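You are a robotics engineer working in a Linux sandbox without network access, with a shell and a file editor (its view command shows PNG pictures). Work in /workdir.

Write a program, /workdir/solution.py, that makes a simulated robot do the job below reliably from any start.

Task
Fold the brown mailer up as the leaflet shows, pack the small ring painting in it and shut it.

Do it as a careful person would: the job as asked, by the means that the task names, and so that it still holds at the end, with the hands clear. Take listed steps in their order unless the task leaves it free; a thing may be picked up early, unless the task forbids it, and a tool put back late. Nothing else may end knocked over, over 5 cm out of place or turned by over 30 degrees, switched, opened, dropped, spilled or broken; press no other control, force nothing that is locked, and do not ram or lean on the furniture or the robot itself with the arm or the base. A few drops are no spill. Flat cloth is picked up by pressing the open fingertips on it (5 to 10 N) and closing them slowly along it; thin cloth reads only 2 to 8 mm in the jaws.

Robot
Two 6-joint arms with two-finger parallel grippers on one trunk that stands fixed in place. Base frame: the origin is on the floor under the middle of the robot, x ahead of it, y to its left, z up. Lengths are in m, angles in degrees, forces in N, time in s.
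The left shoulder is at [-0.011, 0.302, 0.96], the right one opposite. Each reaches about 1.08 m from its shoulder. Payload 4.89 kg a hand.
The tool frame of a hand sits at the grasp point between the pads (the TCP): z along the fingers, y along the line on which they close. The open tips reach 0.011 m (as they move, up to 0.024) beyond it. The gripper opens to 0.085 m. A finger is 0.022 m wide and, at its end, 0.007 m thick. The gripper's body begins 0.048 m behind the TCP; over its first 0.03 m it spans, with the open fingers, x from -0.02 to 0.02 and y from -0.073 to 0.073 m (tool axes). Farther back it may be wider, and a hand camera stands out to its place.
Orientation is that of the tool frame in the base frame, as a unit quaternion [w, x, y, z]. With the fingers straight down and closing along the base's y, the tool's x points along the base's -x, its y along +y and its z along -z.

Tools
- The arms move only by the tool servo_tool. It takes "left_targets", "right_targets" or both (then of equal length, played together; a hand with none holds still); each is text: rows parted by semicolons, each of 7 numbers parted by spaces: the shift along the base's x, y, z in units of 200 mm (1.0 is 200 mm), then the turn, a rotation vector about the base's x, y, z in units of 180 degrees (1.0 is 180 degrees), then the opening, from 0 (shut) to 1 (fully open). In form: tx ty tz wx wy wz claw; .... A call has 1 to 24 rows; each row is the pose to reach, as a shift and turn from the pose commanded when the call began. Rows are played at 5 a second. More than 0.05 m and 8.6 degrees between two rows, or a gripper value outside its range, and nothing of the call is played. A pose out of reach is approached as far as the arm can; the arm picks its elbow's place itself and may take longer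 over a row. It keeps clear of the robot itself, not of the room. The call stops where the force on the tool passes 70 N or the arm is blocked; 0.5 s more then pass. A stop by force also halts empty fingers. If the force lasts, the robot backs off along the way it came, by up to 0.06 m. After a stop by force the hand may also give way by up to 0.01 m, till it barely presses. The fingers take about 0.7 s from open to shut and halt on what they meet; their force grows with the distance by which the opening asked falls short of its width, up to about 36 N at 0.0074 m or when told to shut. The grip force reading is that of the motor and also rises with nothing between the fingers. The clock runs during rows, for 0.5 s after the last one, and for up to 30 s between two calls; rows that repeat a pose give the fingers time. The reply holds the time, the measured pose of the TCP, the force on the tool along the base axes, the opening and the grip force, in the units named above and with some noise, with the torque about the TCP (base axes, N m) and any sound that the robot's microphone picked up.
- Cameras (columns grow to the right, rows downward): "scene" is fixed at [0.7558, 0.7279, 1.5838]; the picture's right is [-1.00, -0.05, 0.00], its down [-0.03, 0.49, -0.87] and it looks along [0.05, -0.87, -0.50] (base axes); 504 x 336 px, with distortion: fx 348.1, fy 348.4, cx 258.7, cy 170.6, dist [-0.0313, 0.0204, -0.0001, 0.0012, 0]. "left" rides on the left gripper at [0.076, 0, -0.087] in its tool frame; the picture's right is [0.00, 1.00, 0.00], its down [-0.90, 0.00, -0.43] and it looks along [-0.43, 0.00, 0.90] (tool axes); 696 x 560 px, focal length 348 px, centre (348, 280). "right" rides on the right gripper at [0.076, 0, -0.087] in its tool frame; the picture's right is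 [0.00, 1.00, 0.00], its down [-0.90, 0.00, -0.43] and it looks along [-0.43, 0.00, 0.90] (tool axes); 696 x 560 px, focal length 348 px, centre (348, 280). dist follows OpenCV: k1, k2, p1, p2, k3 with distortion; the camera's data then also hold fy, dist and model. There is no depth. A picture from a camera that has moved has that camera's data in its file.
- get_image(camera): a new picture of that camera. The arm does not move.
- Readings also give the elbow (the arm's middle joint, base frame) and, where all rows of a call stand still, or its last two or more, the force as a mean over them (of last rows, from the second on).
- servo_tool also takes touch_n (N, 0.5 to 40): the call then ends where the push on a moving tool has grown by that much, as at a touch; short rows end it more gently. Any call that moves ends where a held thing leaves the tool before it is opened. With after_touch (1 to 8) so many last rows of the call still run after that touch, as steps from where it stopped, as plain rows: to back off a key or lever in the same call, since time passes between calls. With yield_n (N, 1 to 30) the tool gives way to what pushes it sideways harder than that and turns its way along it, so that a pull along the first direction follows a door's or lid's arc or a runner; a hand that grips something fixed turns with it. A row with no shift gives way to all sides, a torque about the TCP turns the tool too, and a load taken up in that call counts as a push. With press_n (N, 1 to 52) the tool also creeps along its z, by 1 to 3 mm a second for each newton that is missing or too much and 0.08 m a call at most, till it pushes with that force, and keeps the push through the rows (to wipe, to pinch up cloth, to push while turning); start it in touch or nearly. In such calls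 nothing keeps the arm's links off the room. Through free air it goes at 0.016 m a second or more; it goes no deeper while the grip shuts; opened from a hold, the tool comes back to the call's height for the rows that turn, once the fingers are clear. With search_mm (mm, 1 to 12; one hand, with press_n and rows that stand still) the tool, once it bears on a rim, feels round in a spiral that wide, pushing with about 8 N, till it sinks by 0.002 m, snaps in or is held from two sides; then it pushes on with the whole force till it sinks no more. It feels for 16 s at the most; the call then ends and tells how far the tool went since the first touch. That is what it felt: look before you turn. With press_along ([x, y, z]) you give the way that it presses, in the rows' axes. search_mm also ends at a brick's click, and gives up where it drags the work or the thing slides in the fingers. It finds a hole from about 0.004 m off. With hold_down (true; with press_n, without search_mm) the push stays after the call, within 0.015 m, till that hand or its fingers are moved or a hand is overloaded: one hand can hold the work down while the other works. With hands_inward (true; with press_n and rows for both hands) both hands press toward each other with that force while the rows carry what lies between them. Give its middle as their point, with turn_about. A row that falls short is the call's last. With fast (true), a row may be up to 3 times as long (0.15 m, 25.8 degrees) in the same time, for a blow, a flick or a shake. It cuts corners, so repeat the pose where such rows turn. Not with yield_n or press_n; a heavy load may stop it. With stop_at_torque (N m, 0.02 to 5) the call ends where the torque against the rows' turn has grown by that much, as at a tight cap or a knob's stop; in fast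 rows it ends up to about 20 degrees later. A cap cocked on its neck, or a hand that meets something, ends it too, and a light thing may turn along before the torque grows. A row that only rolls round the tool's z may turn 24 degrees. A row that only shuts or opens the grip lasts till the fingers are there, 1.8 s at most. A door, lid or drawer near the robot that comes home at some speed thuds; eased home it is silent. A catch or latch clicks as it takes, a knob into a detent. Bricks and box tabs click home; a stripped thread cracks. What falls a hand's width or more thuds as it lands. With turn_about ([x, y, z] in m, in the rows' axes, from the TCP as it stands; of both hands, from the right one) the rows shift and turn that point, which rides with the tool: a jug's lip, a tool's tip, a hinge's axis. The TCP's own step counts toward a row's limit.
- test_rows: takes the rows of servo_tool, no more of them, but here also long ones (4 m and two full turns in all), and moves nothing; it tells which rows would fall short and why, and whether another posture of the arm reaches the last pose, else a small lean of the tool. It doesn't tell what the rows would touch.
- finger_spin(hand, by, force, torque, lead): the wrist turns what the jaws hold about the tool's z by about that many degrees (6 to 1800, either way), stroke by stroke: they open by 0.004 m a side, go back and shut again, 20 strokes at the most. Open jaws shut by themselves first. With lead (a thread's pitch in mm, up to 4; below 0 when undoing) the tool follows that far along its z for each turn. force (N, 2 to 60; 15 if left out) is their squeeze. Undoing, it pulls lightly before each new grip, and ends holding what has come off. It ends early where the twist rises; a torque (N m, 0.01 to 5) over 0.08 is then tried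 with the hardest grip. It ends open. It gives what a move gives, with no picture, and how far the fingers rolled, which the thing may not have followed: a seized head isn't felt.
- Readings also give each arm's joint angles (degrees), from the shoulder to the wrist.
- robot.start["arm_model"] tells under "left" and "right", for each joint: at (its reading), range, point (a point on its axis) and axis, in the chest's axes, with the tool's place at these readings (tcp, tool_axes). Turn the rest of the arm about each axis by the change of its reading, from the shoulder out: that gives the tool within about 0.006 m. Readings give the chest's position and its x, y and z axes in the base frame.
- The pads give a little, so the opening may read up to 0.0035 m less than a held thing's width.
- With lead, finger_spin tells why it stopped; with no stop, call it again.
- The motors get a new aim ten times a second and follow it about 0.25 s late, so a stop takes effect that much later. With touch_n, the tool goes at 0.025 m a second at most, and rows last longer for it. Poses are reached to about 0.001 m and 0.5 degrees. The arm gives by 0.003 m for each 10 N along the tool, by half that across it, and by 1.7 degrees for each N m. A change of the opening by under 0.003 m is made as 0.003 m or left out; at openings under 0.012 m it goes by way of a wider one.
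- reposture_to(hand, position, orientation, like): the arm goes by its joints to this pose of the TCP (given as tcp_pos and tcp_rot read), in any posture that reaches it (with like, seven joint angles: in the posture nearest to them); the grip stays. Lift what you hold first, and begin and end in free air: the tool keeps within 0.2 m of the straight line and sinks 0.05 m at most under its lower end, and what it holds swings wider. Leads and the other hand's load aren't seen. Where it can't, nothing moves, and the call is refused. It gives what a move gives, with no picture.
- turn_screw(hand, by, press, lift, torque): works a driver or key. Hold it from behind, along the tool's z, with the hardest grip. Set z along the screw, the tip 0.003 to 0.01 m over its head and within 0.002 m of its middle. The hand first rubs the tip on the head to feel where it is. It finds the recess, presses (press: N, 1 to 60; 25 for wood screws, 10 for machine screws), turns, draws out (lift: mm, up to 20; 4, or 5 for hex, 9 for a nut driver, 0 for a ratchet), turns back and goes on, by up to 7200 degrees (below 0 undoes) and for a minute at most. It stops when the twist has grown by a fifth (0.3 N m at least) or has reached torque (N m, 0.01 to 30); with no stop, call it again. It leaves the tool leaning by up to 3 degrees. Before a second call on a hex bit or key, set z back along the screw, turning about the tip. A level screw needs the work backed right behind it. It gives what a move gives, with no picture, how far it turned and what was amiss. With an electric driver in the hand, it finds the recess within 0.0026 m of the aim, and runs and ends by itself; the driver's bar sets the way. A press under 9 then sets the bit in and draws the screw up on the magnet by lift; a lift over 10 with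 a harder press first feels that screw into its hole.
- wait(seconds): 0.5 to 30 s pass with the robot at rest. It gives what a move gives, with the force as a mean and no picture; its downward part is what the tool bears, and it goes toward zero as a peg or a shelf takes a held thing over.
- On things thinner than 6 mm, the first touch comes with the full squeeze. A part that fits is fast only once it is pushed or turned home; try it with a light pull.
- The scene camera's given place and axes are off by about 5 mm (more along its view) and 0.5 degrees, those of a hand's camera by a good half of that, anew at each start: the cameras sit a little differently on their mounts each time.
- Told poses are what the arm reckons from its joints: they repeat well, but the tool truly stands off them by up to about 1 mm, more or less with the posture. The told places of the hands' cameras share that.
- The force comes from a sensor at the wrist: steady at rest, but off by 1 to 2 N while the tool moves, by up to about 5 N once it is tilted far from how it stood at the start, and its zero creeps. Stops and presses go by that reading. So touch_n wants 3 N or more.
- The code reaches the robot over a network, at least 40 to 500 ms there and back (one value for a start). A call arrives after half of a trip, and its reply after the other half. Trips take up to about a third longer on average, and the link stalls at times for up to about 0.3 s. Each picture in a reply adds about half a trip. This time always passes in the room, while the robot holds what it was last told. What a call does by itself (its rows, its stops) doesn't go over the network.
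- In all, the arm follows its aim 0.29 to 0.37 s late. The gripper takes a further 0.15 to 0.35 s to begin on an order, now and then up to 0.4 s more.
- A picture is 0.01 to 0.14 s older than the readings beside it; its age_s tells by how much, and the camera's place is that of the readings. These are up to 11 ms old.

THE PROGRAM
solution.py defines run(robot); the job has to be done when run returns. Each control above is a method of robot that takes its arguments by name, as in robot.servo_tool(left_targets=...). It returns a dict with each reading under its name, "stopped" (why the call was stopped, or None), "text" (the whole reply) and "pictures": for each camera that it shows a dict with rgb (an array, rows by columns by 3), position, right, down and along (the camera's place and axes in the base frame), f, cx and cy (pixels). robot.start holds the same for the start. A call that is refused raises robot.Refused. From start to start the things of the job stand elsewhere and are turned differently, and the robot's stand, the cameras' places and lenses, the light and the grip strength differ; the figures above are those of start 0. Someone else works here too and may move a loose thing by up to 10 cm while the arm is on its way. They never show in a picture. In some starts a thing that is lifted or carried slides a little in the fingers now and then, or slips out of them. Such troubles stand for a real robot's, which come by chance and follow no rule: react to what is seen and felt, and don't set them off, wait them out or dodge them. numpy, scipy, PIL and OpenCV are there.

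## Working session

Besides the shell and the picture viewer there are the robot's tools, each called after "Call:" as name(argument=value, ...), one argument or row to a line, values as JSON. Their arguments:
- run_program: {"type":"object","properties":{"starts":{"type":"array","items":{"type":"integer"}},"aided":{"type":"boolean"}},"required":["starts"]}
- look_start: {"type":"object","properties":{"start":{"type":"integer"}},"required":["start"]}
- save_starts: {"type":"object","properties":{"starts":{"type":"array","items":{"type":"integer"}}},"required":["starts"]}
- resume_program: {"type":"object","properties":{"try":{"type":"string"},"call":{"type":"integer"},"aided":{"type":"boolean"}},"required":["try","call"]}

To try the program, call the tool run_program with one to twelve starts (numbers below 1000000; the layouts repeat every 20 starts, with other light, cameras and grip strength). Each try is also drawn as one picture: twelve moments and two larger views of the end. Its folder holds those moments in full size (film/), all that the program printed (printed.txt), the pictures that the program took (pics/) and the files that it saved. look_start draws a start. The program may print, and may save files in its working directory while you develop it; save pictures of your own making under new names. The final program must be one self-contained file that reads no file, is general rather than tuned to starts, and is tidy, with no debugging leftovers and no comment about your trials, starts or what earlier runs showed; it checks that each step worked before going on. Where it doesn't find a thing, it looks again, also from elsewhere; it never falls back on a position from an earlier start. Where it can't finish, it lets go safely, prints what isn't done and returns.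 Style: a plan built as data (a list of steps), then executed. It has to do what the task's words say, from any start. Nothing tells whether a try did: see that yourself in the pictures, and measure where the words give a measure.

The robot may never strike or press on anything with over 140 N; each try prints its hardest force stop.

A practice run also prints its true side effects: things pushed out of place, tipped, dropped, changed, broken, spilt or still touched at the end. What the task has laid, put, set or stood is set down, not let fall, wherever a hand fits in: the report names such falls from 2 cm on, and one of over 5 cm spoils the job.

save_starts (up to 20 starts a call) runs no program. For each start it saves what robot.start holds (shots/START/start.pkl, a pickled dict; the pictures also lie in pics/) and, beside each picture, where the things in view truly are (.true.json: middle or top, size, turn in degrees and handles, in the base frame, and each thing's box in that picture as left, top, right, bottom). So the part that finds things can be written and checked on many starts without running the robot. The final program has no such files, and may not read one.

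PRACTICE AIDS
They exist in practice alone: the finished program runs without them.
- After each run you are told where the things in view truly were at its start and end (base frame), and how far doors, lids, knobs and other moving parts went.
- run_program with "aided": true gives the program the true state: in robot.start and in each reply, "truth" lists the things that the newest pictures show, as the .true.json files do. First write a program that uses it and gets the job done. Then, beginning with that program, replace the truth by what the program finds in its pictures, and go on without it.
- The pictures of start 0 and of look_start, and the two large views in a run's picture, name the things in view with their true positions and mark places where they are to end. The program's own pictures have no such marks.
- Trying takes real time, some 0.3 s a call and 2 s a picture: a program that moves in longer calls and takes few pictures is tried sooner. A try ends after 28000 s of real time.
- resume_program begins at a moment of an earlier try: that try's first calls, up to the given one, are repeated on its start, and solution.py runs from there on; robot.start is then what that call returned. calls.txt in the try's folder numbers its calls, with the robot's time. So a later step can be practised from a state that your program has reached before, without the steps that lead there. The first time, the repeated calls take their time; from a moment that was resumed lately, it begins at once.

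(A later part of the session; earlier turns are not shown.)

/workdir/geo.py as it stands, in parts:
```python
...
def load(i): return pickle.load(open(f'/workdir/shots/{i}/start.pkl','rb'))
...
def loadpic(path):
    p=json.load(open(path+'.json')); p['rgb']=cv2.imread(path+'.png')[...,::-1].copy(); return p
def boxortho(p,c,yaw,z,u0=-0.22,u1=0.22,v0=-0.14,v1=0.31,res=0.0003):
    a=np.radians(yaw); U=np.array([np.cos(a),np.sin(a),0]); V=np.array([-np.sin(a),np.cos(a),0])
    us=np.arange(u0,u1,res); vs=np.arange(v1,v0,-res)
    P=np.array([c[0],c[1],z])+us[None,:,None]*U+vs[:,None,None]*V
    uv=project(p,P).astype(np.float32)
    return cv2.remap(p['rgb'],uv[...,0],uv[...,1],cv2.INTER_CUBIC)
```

```bash
mkdir -p /workdir/src; cd /workdir; cat > src/10_geo.py <<'EOF'
import cv2
import numpy as np
from scipy import ndimage, optimize
from scipy.spatial.transform import Rotation

# ---------------------------------------------------------------- geometry

UP = np.array([0.0, 0.0, 1.0])
MM = 0.001


class Trouble(Exception):
    """A step did not work and cannot be put right."""


def unit(v):
    v = np.asarray(v, float)
    return v / np.linalg.norm(v)


def cosd(angle):
    return np.cos(np.radians(angle))


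def sind(angle):
    return np.sin(np.radians(angle))


def wrap(angle):
    return (angle + 180.0) % 360.0 - 180.0


def heading(angle):
    return np.array([cosd(angle), sind(angle), 0.0])


def bearing(v):
    return np.degrees(np.arctan2(v[1], v[0]))


def turning(axis, angle):
    """Rotation matrix for `angle` degrees about the unit vector `axis`."""
    x, y, z = axis
    k = np.array([[0, -z, y], [z, 0, -x], [-y, x, 0]])
    return np.eye(3) + sind(angle) * k + (1 - cosd(angle)) * k @ k


def rotvec(matrix):
    return Rotation.from_matrix(matrix).as_rotvec()


def from_rotvec(vector):
    return Rotation.from_rotvec(vector).as_matrix()


def tool_axes(fingers, camera_side):
    """Tool orientation from the way the fingers point and the side the camera is on."""
    z = unit(fingers)
    x = unit(camera_side - z * (camera_side @ z))
    return np.column_stack([x, np.cross(z, x), z])


class Frame:
    """A level frame on the counter; local coordinates are in mm."""

    def __init__(self, origin, yaw):
        self.origin = np.array(origin, float)
        self.yaw = yaw
        self.axes = turning(UP, yaw)
        self.u, self.v = self.axes[:, 0], self.axes[:, 1]

    def at(self, u, v, z=0.0):
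        return self.to_base([u, v, z])

    def to_base(self, points):
        return self.origin + MM * np.asarray(points, float) @ self.axes.T

    def to_local(self, points):
        return (np.asarray(points, float) - self.origin) @ self.axes / MM

    def shifted(self, u, v, turn=0.0):
        return Frame(self.at(u, v), self.yaw + turn)

EOF
cat > src/20_rig.py <<'EOF'

# ---------------------------------------------------------------- the robot

FULL_OPEN = 85.0        # mm
PAD_HALF_WIDTH = 11.0   # mm
TIP_THICKNESS = 7.0     # mm
ROW_SHIFT = 0.045       # m
ROW_TURN = 7.9          # degrees
ROWS_PER_CALL = 22


def tip_reach(opening):
    """How far (mm) the fingertips stand beyond the TCP at this opening (mm)."""
    return np.sqrt(57.5 ** 2 - (opening / 2 - 5.7) ** 2) - 33.0


def tip_pose(point, axes, opening=0.0, x=0.0, y=0.0):
    """The hand pose that puts the spot (x, y) of the fingertips' end plane on `point`."""
    return point - MM * axes @ [x, y, tip_reach(opening)], axes, opening


def moved(pose, shift):
    return pose[0] + shift, pose[1], pose[2]


def opened(pose, opening):
    return pose[0], pose[1], opening


def densify(start, poses, shift=ROW_SHIFT, turn=ROW_TURN):
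    """Rows that lead from `start` through `poses` in steps no longer than given."""
    rows = []
    for pose in poses:
        step, spin = pose[0] - start[0], rotvec(pose[1] @ start[1].T)
        count = int(max(1, np.ceil(np.linalg.norm(step) / shift - 1e-6),
                        np.ceil(np.degrees(np.linalg.norm(spin)) / turn - 1e-6)))
        for part in np.arange(1, count + 1) / count:
            rows.append((start[0] + part * step, from_rotvec(part * spin) @ start[1], pose[2]))
        start = pose
    return rows


class Arm:
    """Kinematics of one arm, used to choose between ways of doing a move."""

    def __init__(self, model, chest):
        self.used = [i for i, axis in enumerate(model["axis"]) if np.any(axis)]
        self.zero = np.array(model["at"])[self.used]
        self.range = np.array(model["range"])[self.used]
        self.points = np.array(model["point"])[self.used] + chest
        self.axes = np.array([unit(model["axis"][i]) for i in self.used])
        self.tcp = np.array(model["tcp"]) + chest
        self.tool = np.array(model["tool_axes"]).T
        self.base = self.points[0]

    def forward(self, joints):
        """TCP, tool axes, and the point and axis of every joint."""
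        turn, shift, points, axes = np.eye(3), np.zeros(3), [], []
        for point, axis, angle in zip(self.points, self.axes, joints - self.zero):
            points.append(turn @ point + shift)
            axes.append(turn @ axis)
            turn = turn @ turning(axis, angle)
            shift = points[-1] - turn @ point
        return turn @ self.tcp + shift, turn @ self.tool, np.array(points), np.array(axes)

    def solve(self, joints, pose):
        """Joint angles near `joints` that give the pose, or None."""
        for _ in range(12):
            tcp, tool, points, axes = self.forward(joints)
            delta = pose[1] @ tool.T
            spin = 0.5 * np.array([delta[2, 1] - delta[1, 2], delta[0, 2] - delta[2, 0],
                                   delta[1, 0] - delta[0, 1]])
            error = np.r_[pose[0] - tcp, 0.3 * spin]
            if error @ error < 1e-7:
                return joints
            jacobian = np.vstack([np.cross(axes, tcp - points).T, 0.3 * axes.T])
            step = np.linalg.solve(jacobian.T @ jacobian + 1e-6 * np.eye(6), jacobian.T @ error)
            joints = joints + np.degrees(step / max(1.0, np.abs(step).max() / 0.3))
        return None

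    def track(self, joints, rows):
        """Joint angles along the rows and their least room (degrees) to a limit or singularity."""
        trail, room = [], np.inf
        for row in rows:
            joints = self.solve(joints, row)
            if joints is None:
                return None, -np.inf
            trail.append(joints)
            wrist = min(abs(joints[4]), 180 - abs(joints[4])) - 10
            room = min(room, (joints - self.range[:, 0]).min(), (self.range[:, 1] - joints).min(), wrist)
        return trail, room


class Hand:
    """One arm with its gripper and camera. A pose is (TCP in m, tool axes, opening in mm)."""

    def __init__(self, robot, name, start):
        self.robot, self.name = robot, name
        self.arm = Arm(start["arm_model"][name], np.array(start["chest position"]))
        self.reply = robot.start
        self.pose = self.measured(min(FULL_OPEN, self.width))

    def read(self, key):
        return self.reply[f"{self.name}_{key}"]

    def measured(self, opening):
        w, x, y, z = self.read("tcp_rot")
        return np.array(self.read("tcp_pos")), Rotation.from_quat([x, y, z, w]).as_matrix(), opening

    @property
    def width(self):
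        return self.read("gripper_width") / MM

    @property
    def joints(self):
        return np.array(self.read("joint angles"))[self.arm.used]

    @property
    def force(self):
        return np.array(self.reply.get(f"{self.name}_mean force", self.read("ft_force")))

    def play(self, rows, **options):
        """Play rows, in as many calls as they need; tell why they stopped early, if they did."""
        for first in range(0, len(rows), ROWS_PER_CALL):
            chunk = rows[first:first + ROWS_PER_CALL]
            text = ";".join(
                " ".join(f"{x:.5f}" for x in (*(p - self.pose[0]) / 0.2,
                                              *rotvec(axes @ self.pose[1].T) / np.pi, opening / FULL_OPEN))
                for p, axes, opening in chunk)
            self.reply = self.robot.servo_tool(**{f"{self.name}_targets": text}, **options)
            short = [f"{key}: {value}" for key, value in self.reply.items() if "out of reach" in key]
            why = self.reply["stopped"] or (short[0] if short else None)
            self.pose = self.measured(chunk[-1][2]) if why or "press_n" in options else chunk[-1]
            if why:
                return why
        return None

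    def move(self, *poses, shift=ROW_SHIFT, turn=ROW_TURN, settle=0):
        """Go through the poses on straight lines; the move has to run to its end."""
        rows = densify(self.pose, poses, shift, turn)
        why = self.play(rows + rows[-1:] * settle)
        if why:
            raise Trouble(f"the {self.name} hand was stopped ({why})")

    def touch(self, pose, force=4.0):
        """Move toward the pose until the tool meets something; tell whether it did."""
        return self.play(densify(self.pose, [pose]), touch_n=force) is not None

    def swing(self, start, joints, goal, then=()):
        """Best rows from `start` to `goal`, rolling the wrist whichever way leaves room for `then`."""
        tilt = np.cross(start[1][:, 2], goal[1][:, 2])
        angle = np.arctan2(np.linalg.norm(tilt), start[1][:, 2] @ goal[1][:, 2])
        tilt = tilt / max(np.linalg.norm(tilt), 1e-9) * angle
        rest = (from_rotvec(tilt) @ start[1]).T @ goal[1]
        roll = bearing(rest[:, 0])
        best = None, None, -np.inf
        for roll in (roll, roll - 360 * np.sign(roll)):
            count = int(1 + max(np.linalg.norm(goal[0] - start[0]) / ROW_SHIFT,
                                np.hypot(np.degrees(angle), roll) / ROW_TURN))
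            rows = [(start[0] + part * (goal[0] - start[0]),
                     from_rotvec(part * tilt) @ start[1] @ turning(UP, part * roll), goal[2])
                    for part in np.arange(1, count + 1) / count]
            trail, room = self.arm.track(joints, rows + densify(goal, then))
            if room > best[2]:
                best = rows, trail, room
            if room > 8:
                break
        return best

    def travel(self, goal, then=(), before=(), after=()):
        """Go via `before` to `goal` and on via `after`, so that the poses `then` can follow."""
        lead = densify(self.pose, before)
        trail, _ = self.arm.track(self.joints, [self.pose] + lead)
        start = lead[-1] if lead else self.pose
        rows, _, room = self.swing(start, self.joints if trail is None else trail[-1], goal, [*after, *then])
        if room < 0:
            raise Trouble(f"the {self.name} arm cannot reach where it is needed")
        self.move(*lead, *rows, *after)

    def grip(self, opening):
        """Open or shut the fingers where they are."""
        self.play([opened(self.pose, opening)] * 3)

    def press_down(self, force):
        """Keep pushing down with this force until the hand is next moved."""
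        self.play([self.pose] * 4, press_n=force, press_along=[0, 0, -1], hold_down=True)

    def rise(self, height):
        """Let the aim come back to where the tool is, then go straight up by `height` mm."""
        self.move(moved(self.pose, UP * height * MM))

EOF
cat > src/30_model.py <<'EOF'

# ---------------------------------------------------------------- the mailer

# The flat blank in mm: u runs along the base, v toward the lid. Side +1 lies at +u, side -1 at -u.
CARD = 3.0
BASE_U, BASE_V, WALL = 93.2, 61.5, 53.0
SLOT_U, SLOT_V = (84.7, 89.3), (19.8, 45.1)
LID_U, LID_HINGE_V, FLAP_HINGE_V = 82.0, 114.5, 234.0


def mirrored(half):
    return half + [(-u, v) for u, v in reversed(half)]


def make_panels():
    """name -> (parent, point on the hinge, hinge axis, outline); a positive angle folds inward."""
    notch = [(10.5 * cosd(a), -114.5 + 10.5 * sind(a)) for a in (0, 30, 60, 85)]
    flap_corner = [(56 + 22 * cosd(a), 259.3 + 22 * sind(a)) for a in (0, 22, 45, 68, 90)]
    panels = {
        "base": (None, None, None, mirrored([(BASE_U, -BASE_V), (BASE_U, BASE_V)])),
        "front": ("base", (0, -BASE_V), (-1, 0), mirrored(notch[::-1] + [(90, -114.5), (90, -BASE_V)])),
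        "back": ("base", (0, BASE_V), (1, 0), mirrored([(90, BASE_V), (90, LID_HINGE_V)])),
        "lid": ("back", (0, LID_HINGE_V), (1, 0), mirrored([(LID_U, LID_HINGE_V), (LID_U, FLAP_HINGE_V)])),
        "flap": ("lid", (0, FLAP_HINGE_V), (1, 0), mirrored([(78, FLAP_HINGE_V)] + flap_corner)),
    }
    ear = [(90, 64.3), (144, 64.3), (147.8, 68.5), (147.8, 96.8), (123.5, 110.3), (90, 112.4)]
    sides = {
        "front ear": ("front", 90, [(u, -v) for u, v in reversed(ear)]),
        "back ear": ("back", 90, ear),
        "outer": ("base", BASE_U, [(BASE_U, -63.3), (146.2, -63.3), (146.2, 63.3), (BASE_U, 63.3)]),
        "top": ("outer", 146.2, [(146.2, -59), (153.1, -58.7), (153.1, 58.7), (146.2, 59)]),
        "inner": ("top", 153.1, [(153.1, -58.7), (205, -55.8), (205, 55.8), (153.1, 58.7)]),
        "wing": ("lid", LID_U, [(LID_U, 117.5), (90, 119), (101, 127.5), (112, 141), (126.7, 167.5),
                                (126.7, 212), (LID_U, 228)]),
    }
    for side in (1, -1):
        for name, (parent, hinge_u, outline) in sides.items():
            parent = (parent, side) if parent in sides else parent
            panels[name, side] = (parent, (side * hinge_u, 0), (0, -side),
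                                  [(side * u, v) for u, v in outline][::side])
    return panels


PANELS = make_panels()


def fold(angles):
    """name -> (rotation, shift) that takes flat coordinates (z from the underside) to folded ones."""
    placed = {"base": (np.eye(3), np.zeros(3))}
    for name, (parent, point, axis, _) in PANELS.items():
        if parent is not None:
            turn, shift = placed[parent]
            pivot, own = np.array([*point, CARD / 2]), turning([*axis, 0], angles.get(name, 0.0))
            placed[name] = turn @ own, turn @ (pivot - own @ pivot) + shift
    return placed

EOF
cat > devlib.py <<'EOF'

# ---- development only
import json, pickle, os, time
np.set_printoptions(suppress=True,precision=4,linewidth=200)
def things(r):
    t=r['truth']; t=t['things'] if isinstance(t,dict) else t
    return {x['name']:x for x in t}
def angles(r):
    if 'truth' not in r: return ''
    T=things(r); m=T.get('brown mailer',{})
    return ', '.join('%s %.0f'%(k[13:].replace('right','R').replace('left','L').replace(' wall',''),v['now']) for k,v in sorted(T.items()) if 'now' in v and abs(v['now'])>1.5)+' '+str((m.get('centre'),m.get('yaw'),m.get('tilt')))
def truebox(r):
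    T=things(r); ref={'brown mailer':('centre',0,0),'brown mailer back wall':('pivot',0,61.5),'brown mailer front wall':('pivot',0,-61.5),'brown mailer left outer wall':('pivot',-93.2,0),'brown mailer right outer wall':('pivot',93.2,0)}
    A=[];Bq=[]; ys=[np.radians(T['brown mailer']['yaw'])]
    for k,(f,u,v) in ref.items():
        if k in T: A.append([u/1000,v/1000]); Bq.append(T[k][f][:2])
    yaw=ys[0]; A=np.array(A);Bq=np.array(Bq)
    if len(A)>=4:
        a=A-A.mean(0); b=Bq-Bq.mean(0); y2=np.arctan2((a[:,0]*b[:,1]-a[:,1]*b[:,0]).sum(),(a*b).sum()); yaw=yaw+0.5*((y2-yaw+np.pi)%(2*np.pi)-np.pi)
    R=np.array([[np.cos(yaw),-np.sin(yaw)],[np.sin(yaw),np.cos(yaw)]])
    return Frame([*(Bq-A@R.T).mean(0),0.911],np.degrees(yaw))
def startdata(k): return pickle.load(open(f'/workdir/shots/{k%20}/start.pkl','rb'))
def trueedge(k):
    "origin at the foot of the left base; u along the edge to the right, v into the counter"
    a,c=json.load(open('/workdir/edges.json'))[str(k%20)]; n=heading(a); L=np.array([0.06,0.42,0.911])
    return Frame(L+n*(c-n@L),a-90)
def say(h,tag='',fr=None):
    r=h.reply; F=h.force; p=h.measured(0); t=p[0]+p[1][:,2]*tip_reach(h.width)*MM
    extra={k:v for k,v in r.items() if not k.startswith(('left','right','chest')) and k not in('text','t','truth','pictures','stopped')}
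    if fr: t=fr.to_local(t); F=F@fr.axes
    print('%-10s t%.0f %s tip'%(tag,r['t'],h.name[0]),np.round(t,1 if fr else 4),'w%.1f F'%h.width,np.round(F,1),angles(r),extra or '',(r['stopped'] or '')[:60])
EOF
cat > mk.sh <<'EOF'
#!/bin/bash
# mk.sh exp.py : library + development helpers + experiment
cd /workdir; cat src/[1-8]*.py devlib.py "$1" > solution.py; python3 -m py_compile solution.py
EOF
chmod +x mk.sh
cat > lib.py <<'EOF'
import glob
for _f in sorted(glob.glob('/workdir/src/[1-8]*.py'))+['/workdir/devlib.py']: exec(compile(open(_f).read(),_f,'exec'))
EOF
python3 - <<'EOF'
from lib import *
import geo
# centroid, kinematics check
A=0;M=0
for k,(p,_,_,o) in PANELS.items():
    m=cv2.moments(np.array(o,np.float32)); A+=m['m00']; M+=m['m01']
print(A,M/A)
d=startdata(0); arm=Arm(d['arm_model']['right'],np.array(d['chest position']))
print(arm.forward(np.array([-0.4,52.6,3.6,40.8,90,-0.5]))[:2])
print(arm.forward(np.array([3.5, 41.4,  56.6, 62.6, 119.9, 145.2]))[:2], arm.tool)
t=time.time(); 
for i in range(100): arm.solve(arm.zero,(arm.tcp+0.03,arm.tool))
print((time.time()-t)/100)
p=geo.loadpic('runs/002_start0/pics/007_right'); o=geo.boxortho(p,(0.853,-0.271),111,0.9135)[...,::-1].copy()
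for k,(_,_,_,pl) in PANELS.items():
    q=np.array(pl)+[3.1,0.8]; cv2.polylines(o,[np.c_[(q[:,0]+220)/0.3,(310-q[:,1])/0.3].astype(np.int32)],True,(255,0,0),1)
cv2.imwrite('v/a.png',o)
EOF
```

```text
113183.31962794175 58.383758459650856
(array([ 0.7566, -0.2909,  1.1766]), array([[-0.9641, -0.0015, -0.2655],
       [-0.0021,  1.    ,  0.0018],
       [ 0.2655,  0.0023, -0.9641]]))
(array([ 0.6872, -0.3683,  0.9957]), array([[ 0.4734,  0.7445, -0.4707],
       [ 0.5247, -0.6676, -0.5283],
       [-0.7076,  0.0031, -0.7066]])) [[-1.      0.0008 -0.0006]
 [ 0.0008  1.      0.0003]
 [ 0.0006  0.0003 -1.    ]]
0.00031230688095092775
```

View /workdir/v/a.png

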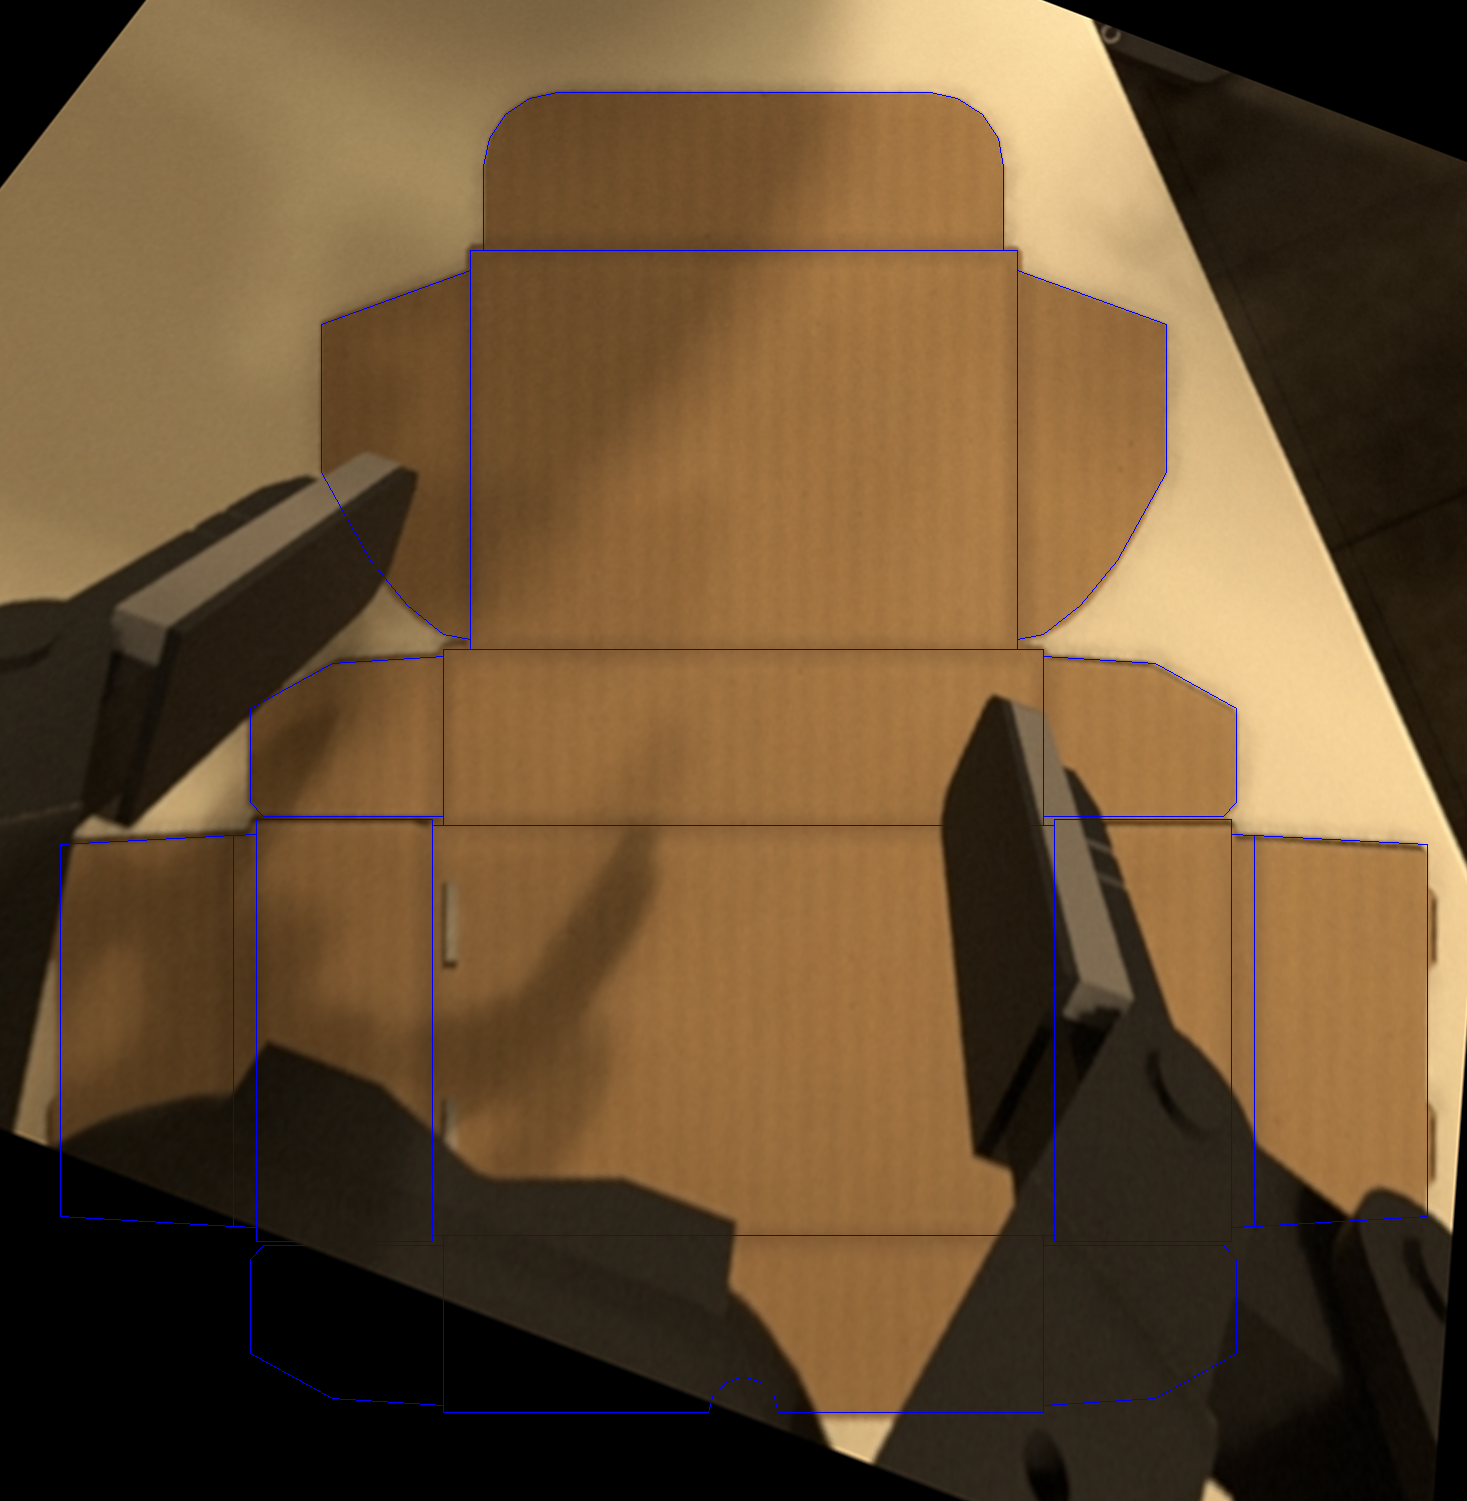

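```bash
cd /workdir && ls && ls runs && cat src/10_geo.py src/20_rig.py src/30_model.py && cat devlib.py mk.sh lib.py
```

```text
base0.py
devlib.py
edge0.py
edges.json
geo.py
lib.py
mk.sh
pics
runs
shots
solution.py
src
start0
v
002_start0
003_start9
004_start9
005_start9
006_start9
007_start9
008_start2
009_start2
import cv2
import numpy as np
from scipy import ndimage, optimize
from scipy.spatial.transform import Rotation

# ---------------------------------------------------------------- geometry

UP = np.array([0.0, 0.0, 1.0])
MM = 0.001


class Trouble(Exception):
    """A step did not work and cannot be put right."""


def unit(v):
    v = np.asarray(v, float)
    return v / np.linalg.norm(v)


def cosd(angle):
    return np.cos(np.radians(angle))


def sind(angle):
    return np.sin(np.radians(angle))


def wrap(angle):
    return (angle + 180.0) % 360.0 - 180.0


def heading(angle):
    return np.array([cosd(angle), sind(angle), 0.0])


def bearing(v):
    return np.degrees(np.arctan2(v[1], v[0]))


def turning(axis, angle):
    """Rotation matrix for `angle` degrees about the unit vector `axis`."""
    x, y, z = axis
    k = np.array([[0, -z, y], [z, 0, -x], [-y, x, 0]])
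    return np.eye(3) + sind(angle) * k + (1 - cosd(angle)) * k @ k


def rotvec(matrix):
    return Rotation.from_matrix(matrix).as_rotvec()


def from_rotvec(vector):
    return Rotation.from_rotvec(vector).as_matrix()


def tool_axes(fingers, camera_side):
    """Tool orientation from the way the fingers point and the side the camera is on."""
    z = unit(fingers)
    x = unit(camera_side - z * (camera_side @ z))
    return np.column_stack([x, np.cross(z, x), z])


class Frame:
    """A level frame on the counter; local coordinates are in mm."""

    def __init__(self, origin, yaw):
        self.origin = np.array(origin, float)
        self.yaw = yaw
        self.axes = turning(UP, yaw)
        self.u, self.v = self.axes[:, 0], self.axes[:, 1]

    def at(self, u, v, z=0.0):
        return self.to_base([u, v, z])

    def to_base(self, points):
        return self.origin + MM * np.asarray(points, float) @ self.axes.T

    def to_local(self, points):
        return (np.asarray(points, float) - self.origin) @ self.axes / MM

    def shifted(self, u, v, turn=0.0):
        return Frame(self.at(u, v), self.yaw + turn)


# ---------------------------------------------------------------- the robot

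FULL_OPEN = 85.0        # mm
PAD_HALF_WIDTH = 11.0   # mm
TIP_THICKNESS = 7.0     # mm
ROW_SHIFT = 0.045       # m
ROW_TURN = 7.9          # degrees
ROWS_PER_CALL = 22


def tip_reach(opening):
    """How far (mm) the fingertips stand beyond the TCP at this opening (mm)."""
    return np.sqrt(57.5 ** 2 - (opening / 2 - 5.7) ** 2) - 33.0


def tip_pose(point, axes, opening=0.0, x=0.0, y=0.0):
    """The hand pose that puts the spot (x, y) of the fingertips' end plane on `point`."""
    return point - MM * axes @ [x, y, tip_reach(opening)], axes, opening


def moved(pose, shift):
    return pose[0] + shift, pose[1], pose[2]


def opened(pose, opening):
    return pose[0], pose[1], opening


def densify(start, poses, shift=ROW_SHIFT, turn=ROW_TURN):
    """Rows that lead from `start` through `poses` in steps no longer than given."""
    rows = []
    for pose in poses:
        step, spin = pose[0] - start[0], rotvec(pose[1] @ start[1].T)
        count = int(max(1, np.ceil(np.linalg.norm(step) / shift - 1e-6),
                        np.ceil(np.degrees(np.linalg.norm(spin)) / turn - 1e-6)))
        for part in np.arange(1, count + 1) / count:
            rows.append((start[0] + part * step, from_rotvec(part * spin) @ start[1], pose[2]))
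        start = pose
    return rows


class Arm:
    """Kinematics of one arm, used to choose between ways of doing a move."""

    def __init__(self, model, chest):
        self.used = [i for i, axis in enumerate(model["axis"]) if np.any(axis)]
        self.zero = np.array(model["at"])[self.used]
        self.range = np.array(model["range"])[self.used]
        self.points = np.array(model["point"])[self.used] + chest
        self.axes = np.array([unit(model["axis"][i]) for i in self.used])
        self.tcp = np.array(model["tcp"]) + chest
        self.tool = np.array(model["tool_axes"]).T
        self.base = self.points[0]

    def forward(self, joints):
        """TCP, tool axes, and the point and axis of every joint."""
        turn, shift, points, axes = np.eye(3), np.zeros(3), [], []
        for point, axis, angle in zip(self.points, self.axes, joints - self.zero):
            points.append(turn @ point + shift)
            axes.append(turn @ axis)
            turn = turn @ turning(axis, angle)
            shift = points[-1] - turn @ point
        return turn @ self.tcp + shift, turn @ self.tool, np.array(points), np.array(axes)

    def solve(self, joints, pose):
        """Joint angles near `joints` that give the pose, or None."""
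        for _ in range(12):
            tcp, tool, points, axes = self.forward(joints)
            delta = pose[1] @ tool.T
            spin = 0.5 * np.array([delta[2, 1] - delta[1, 2], delta[0, 2] - delta[2, 0],
                                   delta[1, 0] - delta[0, 1]])
            error = np.r_[pose[0] - tcp, 0.3 * spin]
            if error @ error < 1e-7:
                return joints
            jacobian = np.vstack([np.cross(axes, tcp - points).T, 0.3 * axes.T])
            step = np.linalg.solve(jacobian.T @ jacobian + 1e-6 * np.eye(6), jacobian.T @ error)
            joints = joints + np.degrees(step / max(1.0, np.abs(step).max() / 0.3))
        return None

    def track(self, joints, rows):
        """Joint angles along the rows and their least room (degrees) to a limit or singularity."""
        trail, room = [], np.inf
        for row in rows:
            joints = self.solve(joints, row)
            if joints is None:
                return None, -np.inf
            trail.append(joints)
            wrist = min(abs(joints[4]), 180 - abs(joints[4])) - 10
            room = min(room, (joints - self.range[:, 0]).min(), (self.range[:, 1] - joints).min(), wrist)
        return trail, room


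class Hand:
    """One arm with its gripper and camera. A pose is (TCP in m, tool axes, opening in mm)."""

    def __init__(self, robot, name, start):
        self.robot, self.name = robot, name
        self.arm = Arm(start["arm_model"][name], np.array(start["chest position"]))
        self.reply = robot.start
        self.pose = self.measured(min(FULL_OPEN, self.width))

    def read(self, key):
        return self.reply[f"{self.name}_{key}"]

    def measured(self, opening):
        w, x, y, z = self.read("tcp_rot")
        return np.array(self.read("tcp_pos")), Rotation.from_quat([x, y, z, w]).as_matrix(), opening

    @property
    def width(self):
        return self.read("gripper_width") / MM

    @property
    def joints(self):
        return np.array(self.read("joint angles"))[self.arm.used]

    @property
    def force(self):
        return np.array(self.reply.get(f"{self.name}_mean force", self.read("ft_force")))

    def play(self, rows, **options):
        """Play rows, in as many calls as they need; tell why they stopped early, if they did."""
        for first in range(0, len(rows), ROWS_PER_CALL):
            chunk = rows[first:first + ROWS_PER_CALL]
            text = ";".join(
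                " ".join(f"{x:.5f}" for x in (*(p - self.pose[0]) / 0.2,
                                              *rotvec(axes @ self.pose[1].T) / np.pi, opening / FULL_OPEN))
                for p, axes, opening in chunk)
            self.reply = self.robot.servo_tool(**{f"{self.name}_targets": text}, **options)
            short = [f"{key}: {value}" for key, value in self.reply.items() if "out of reach" in key]
            why = self.reply["stopped"] or (short[0] if short else None)
            self.pose = self.measured(chunk[-1][2]) if why or "press_n" in options else chunk[-1]
            if why:
                return why
        return None

    def move(self, *poses, shift=ROW_SHIFT, turn=ROW_TURN, settle=0):
        """Go through the poses on straight lines; the move has to run to its end."""
        rows = densify(self.pose, poses, shift, turn)
        why = self.play(rows + rows[-1:] * settle)
        if why:
            raise Trouble(f"the {self.name} hand was stopped ({why})")

    def touch(self, pose, force=4.0):
        """Move toward the pose until the tool meets something; tell whether it did."""
        return self.play(densify(self.pose, [pose]), touch_n=force) is not None

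    def swing(self, start, joints, goal, then=()):
        """Best rows from `start` to `goal`, rolling the wrist whichever way leaves room for `then`."""
        tilt = np.cross(start[1][:, 2], goal[1][:, 2])
        angle = np.arctan2(np.linalg.norm(tilt), start[1][:, 2] @ goal[1][:, 2])
        tilt = tilt / max(np.linalg.norm(tilt), 1e-9) * angle
        rest = (from_rotvec(tilt) @ start[1]).T @ goal[1]
        roll = bearing(rest[:, 0])
        best = None, None, -np.inf
        for roll in (roll, roll - 360 * np.sign(roll)):
            count = int(1 + max(np.linalg.norm(goal[0] - start[0]) / ROW_SHIFT,
                                np.hypot(np.degrees(angle), roll) / ROW_TURN))
            rows = [(start[0] + part * (goal[0] - start[0]),
                     from_rotvec(part * tilt) @ start[1] @ turning(UP, part * roll), goal[2])
                    for part in np.arange(1, count + 1) / count]
            trail, room = self.arm.track(joints, rows + densify(goal, then))
            if room > best[2]:
                best = rows, trail, room
            if room > 8:
                break
        return best

    def travel(self, goal, then=(), before=(), after=()):
        """Go via `before` to `goal` and on via `after`, so that the poses `then` can follow."""
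        lead = densify(self.pose, before)
        trail, _ = self.arm.track(self.joints, [self.pose] + lead)
        start = lead[-1] if lead else self.pose
        rows, _, room = self.swing(start, self.joints if trail is None else trail[-1], goal, [*after, *then])
        if room < 0:
            raise Trouble(f"the {self.name} arm cannot reach where it is needed")
        self.move(*lead, *rows, *after)

    def grip(self, opening):
        """Open or shut the fingers where they are."""
        self.play([opened(self.pose, opening)] * 3)

    def press_down(self, force):
        """Keep pushing down with this force until the hand is next moved."""
        self.play([self.pose] * 4, press_n=force, press_along=[0, 0, -1], hold_down=True)

    def rise(self, height):
        """Let the aim come back to where the tool is, then go straight up by `height` mm."""
        self.move(moved(self.pose, UP * height * MM))


# ---------------------------------------------------------------- the mailer

# The flat blank in mm: u runs along the base, v toward the lid. Side +1 lies at +u, side -1 at -u.
CARD = 3.0
BASE_U, BASE_V, WALL = 93.2, 61.5, 53.0
SLOT_U, SLOT_V = (84.7, 89.3), (19.8, 45.1)
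LID_U, LID_HINGE_V, FLAP_HINGE_V = 82.0, 114.5, 234.0


def mirrored(half):
    return half + [(-u, v) for u, v in reversed(half)]


def make_panels():
    """name -> (parent, point on the hinge, hinge axis, outline); a positive angle folds inward."""
    notch = [(10.5 * cosd(a), -114.5 + 10.5 * sind(a)) for a in (0, 30, 60, 85)]
    flap_corner = [(56 + 22 * cosd(a), 259.3 + 22 * sind(a)) for a in (0, 22, 45, 68, 90)]
    panels = {
        "base": (None, None, None, mirrored([(BASE_U, -BASE_V), (BASE_U, BASE_V)])),
        "front": ("base", (0, -BASE_V), (-1, 0), mirrored(notch[::-1] + [(90, -114.5), (90, -BASE_V)])),
        "back": ("base", (0, BASE_V), (1, 0), mirrored([(90, BASE_V), (90, LID_HINGE_V)])),
        "lid": ("back", (0, LID_HINGE_V), (1, 0), mirrored([(LID_U, LID_HINGE_V), (LID_U, FLAP_HINGE_V)])),
        "flap": ("lid", (0, FLAP_HINGE_V), (1, 0), mirrored([(78, FLAP_HINGE_V)] + flap_corner)),
    }
    ear = [(90, 64.3), (144, 64.3), (147.8, 68.5), (147.8, 96.8), (123.5, 110.3), (90, 112.4)]
    sides = {
        "front ear": ("front", 90, [(u, -v) for u, v in reversed(ear)]),
        "back ear": ("back", 90, ear),
        "outer": ("base", BASE_U, [(BASE_U, -63.3), (146.2, -63.3), (146.2, 63.3), (BASE_U, 63.3)]),
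        "top": ("outer", 146.2, [(146.2, -59), (153.1, -58.7), (153.1, 58.7), (146.2, 59)]),
        "inner": ("top", 153.1, [(153.1, -58.7), (205, -55.8), (205, 55.8), (153.1, 58.7)]),
        "wing": ("lid", LID_U, [(LID_U, 117.5), (90, 119), (101, 127.5), (112, 141), (126.7, 167.5),
                                (126.7, 212), (LID_U, 228)]),
    }
    for side in (1, -1):
        for name, (parent, hinge_u, outline) in sides.items():
            parent = (parent, side) if parent in sides else parent
            panels[name, side] = (parent, (side * hinge_u, 0), (0, -side),
                                  [(side * u, v) for u, v in outline][::side])
    return panels


PANELS = make_panels()


def fold(angles):
    """name -> (rotation, shift) that takes flat coordinates (z from the underside) to folded ones."""
    placed = {"base": (np.eye(3), np.zeros(3))}
    for name, (parent, point, axis, _) in PANELS.items():
        if parent is not None:
            turn, shift = placed[parent]
            pivot, own = np.array([*point, CARD / 2]), turning([*axis, 0], angles.get(name, 0.0))
            placed[name] = turn @ own, turn @ (pivot - own @ pivot) + shift
    return placed


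# ---- development only
import json, pickle, os, time
np.set_printoptions(suppress=True,precision=4,linewidth=200)
def things(r):
    t=r['truth']; t=t['things'] if isinstance(t,dict) else t
    return {x['name']:x for x in t}
def angles(r):
    if 'truth' not in r: return ''
    T=things(r); m=T.get('brown mailer',{})
    return ', '.join('%s %.0f'%(k[13:].replace('right','R').replace('left','L').replace(' wall',''),v['now']) for k,v in sorted(T.items()) if 'now' in v and abs(v['now'])>1.5)+' '+str((m.get('centre'),m.get('yaw'),m.get('tilt')))
def truebox(r):
    T=things(r); ref={'brown mailer':('centre',0,0),'brown mailer back wall':('pivot',0,61.5),'brown mailer front wall':('pivot',0,-61.5),'brown mailer left outer wall':('pivot',-93.2,0),'brown mailer right outer wall':('pivot',93.2,0)}
    A=[];Bq=[]; ys=[np.radians(T['brown mailer']['yaw'])]
    for k,(f,u,v) in ref.items():
        if k in T: A.append([u/1000,v/1000]); Bq.append(T[k][f][:2])
    yaw=ys[0]; A=np.array(A);Bq=np.array(Bq)
    if len(A)>=4:
        a=A-A.mean(0); b=Bq-Bq.mean(0); y2=np.arctan2((a[:,0]*b[:,1]-a[:,1]*b[:,0]).sum(),(a*b).sum()); yaw=yaw+0.5*((y2-yaw+np.pi)%(2*np.pi)-np.pi)
    R=np.array([[np.cos(yaw),-np.sin(yaw)],[np.sin(yaw),np.cos(yaw)]])
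    return Frame([*(Bq-A@R.T).mean(0),0.911],np.degrees(yaw))
def startdata(k): return pickle.load(open(f'/workdir/shots/{k%20}/start.pkl','rb'))
def trueedge(k):
    "origin at the foot of the left base; u along the edge to the right, v into the counter"
    a,c=json.load(open('/workdir/edges.json'))[str(k%20)]; n=heading(a); L=np.array([0.06,0.42,0.911])
    return Frame(L+n*(c-n@L),a-90)
def say(h,tag='',fr=None):
    r=h.reply; F=h.force; p=h.measured(0); t=p[0]+p[1][:,2]*tip_reach(h.width)*MM
    extra={k:v for k,v in r.items() if not k.startswith(('left','right','chest')) and k not in('text','t','truth','pictures','stopped')}
    if fr: t=fr.to_local(t); F=F@fr.axes
    print('%-10s t%.0f %s tip'%(tag,r['t'],h.name[0]),np.round(t,1 if fr else 4),'w%.1f F'%h.width,np.round(F,1),angles(r),extra or '',(r['stopped'] or '')[:60])
#!/bin/bash
# mk.sh exp.py : library + development helpers + experiment
cd /workdir; cat src/[1-8]*.py devlib.py "$1" > solution.py; python3 -m py_compile solution.py
import glob
for _f in sorted(glob.glob('/workdir/src/[1-8]*.py'))+['/workdir/devlib.py']: exec(compile(open(_f).read(),_f,'exec'))
```

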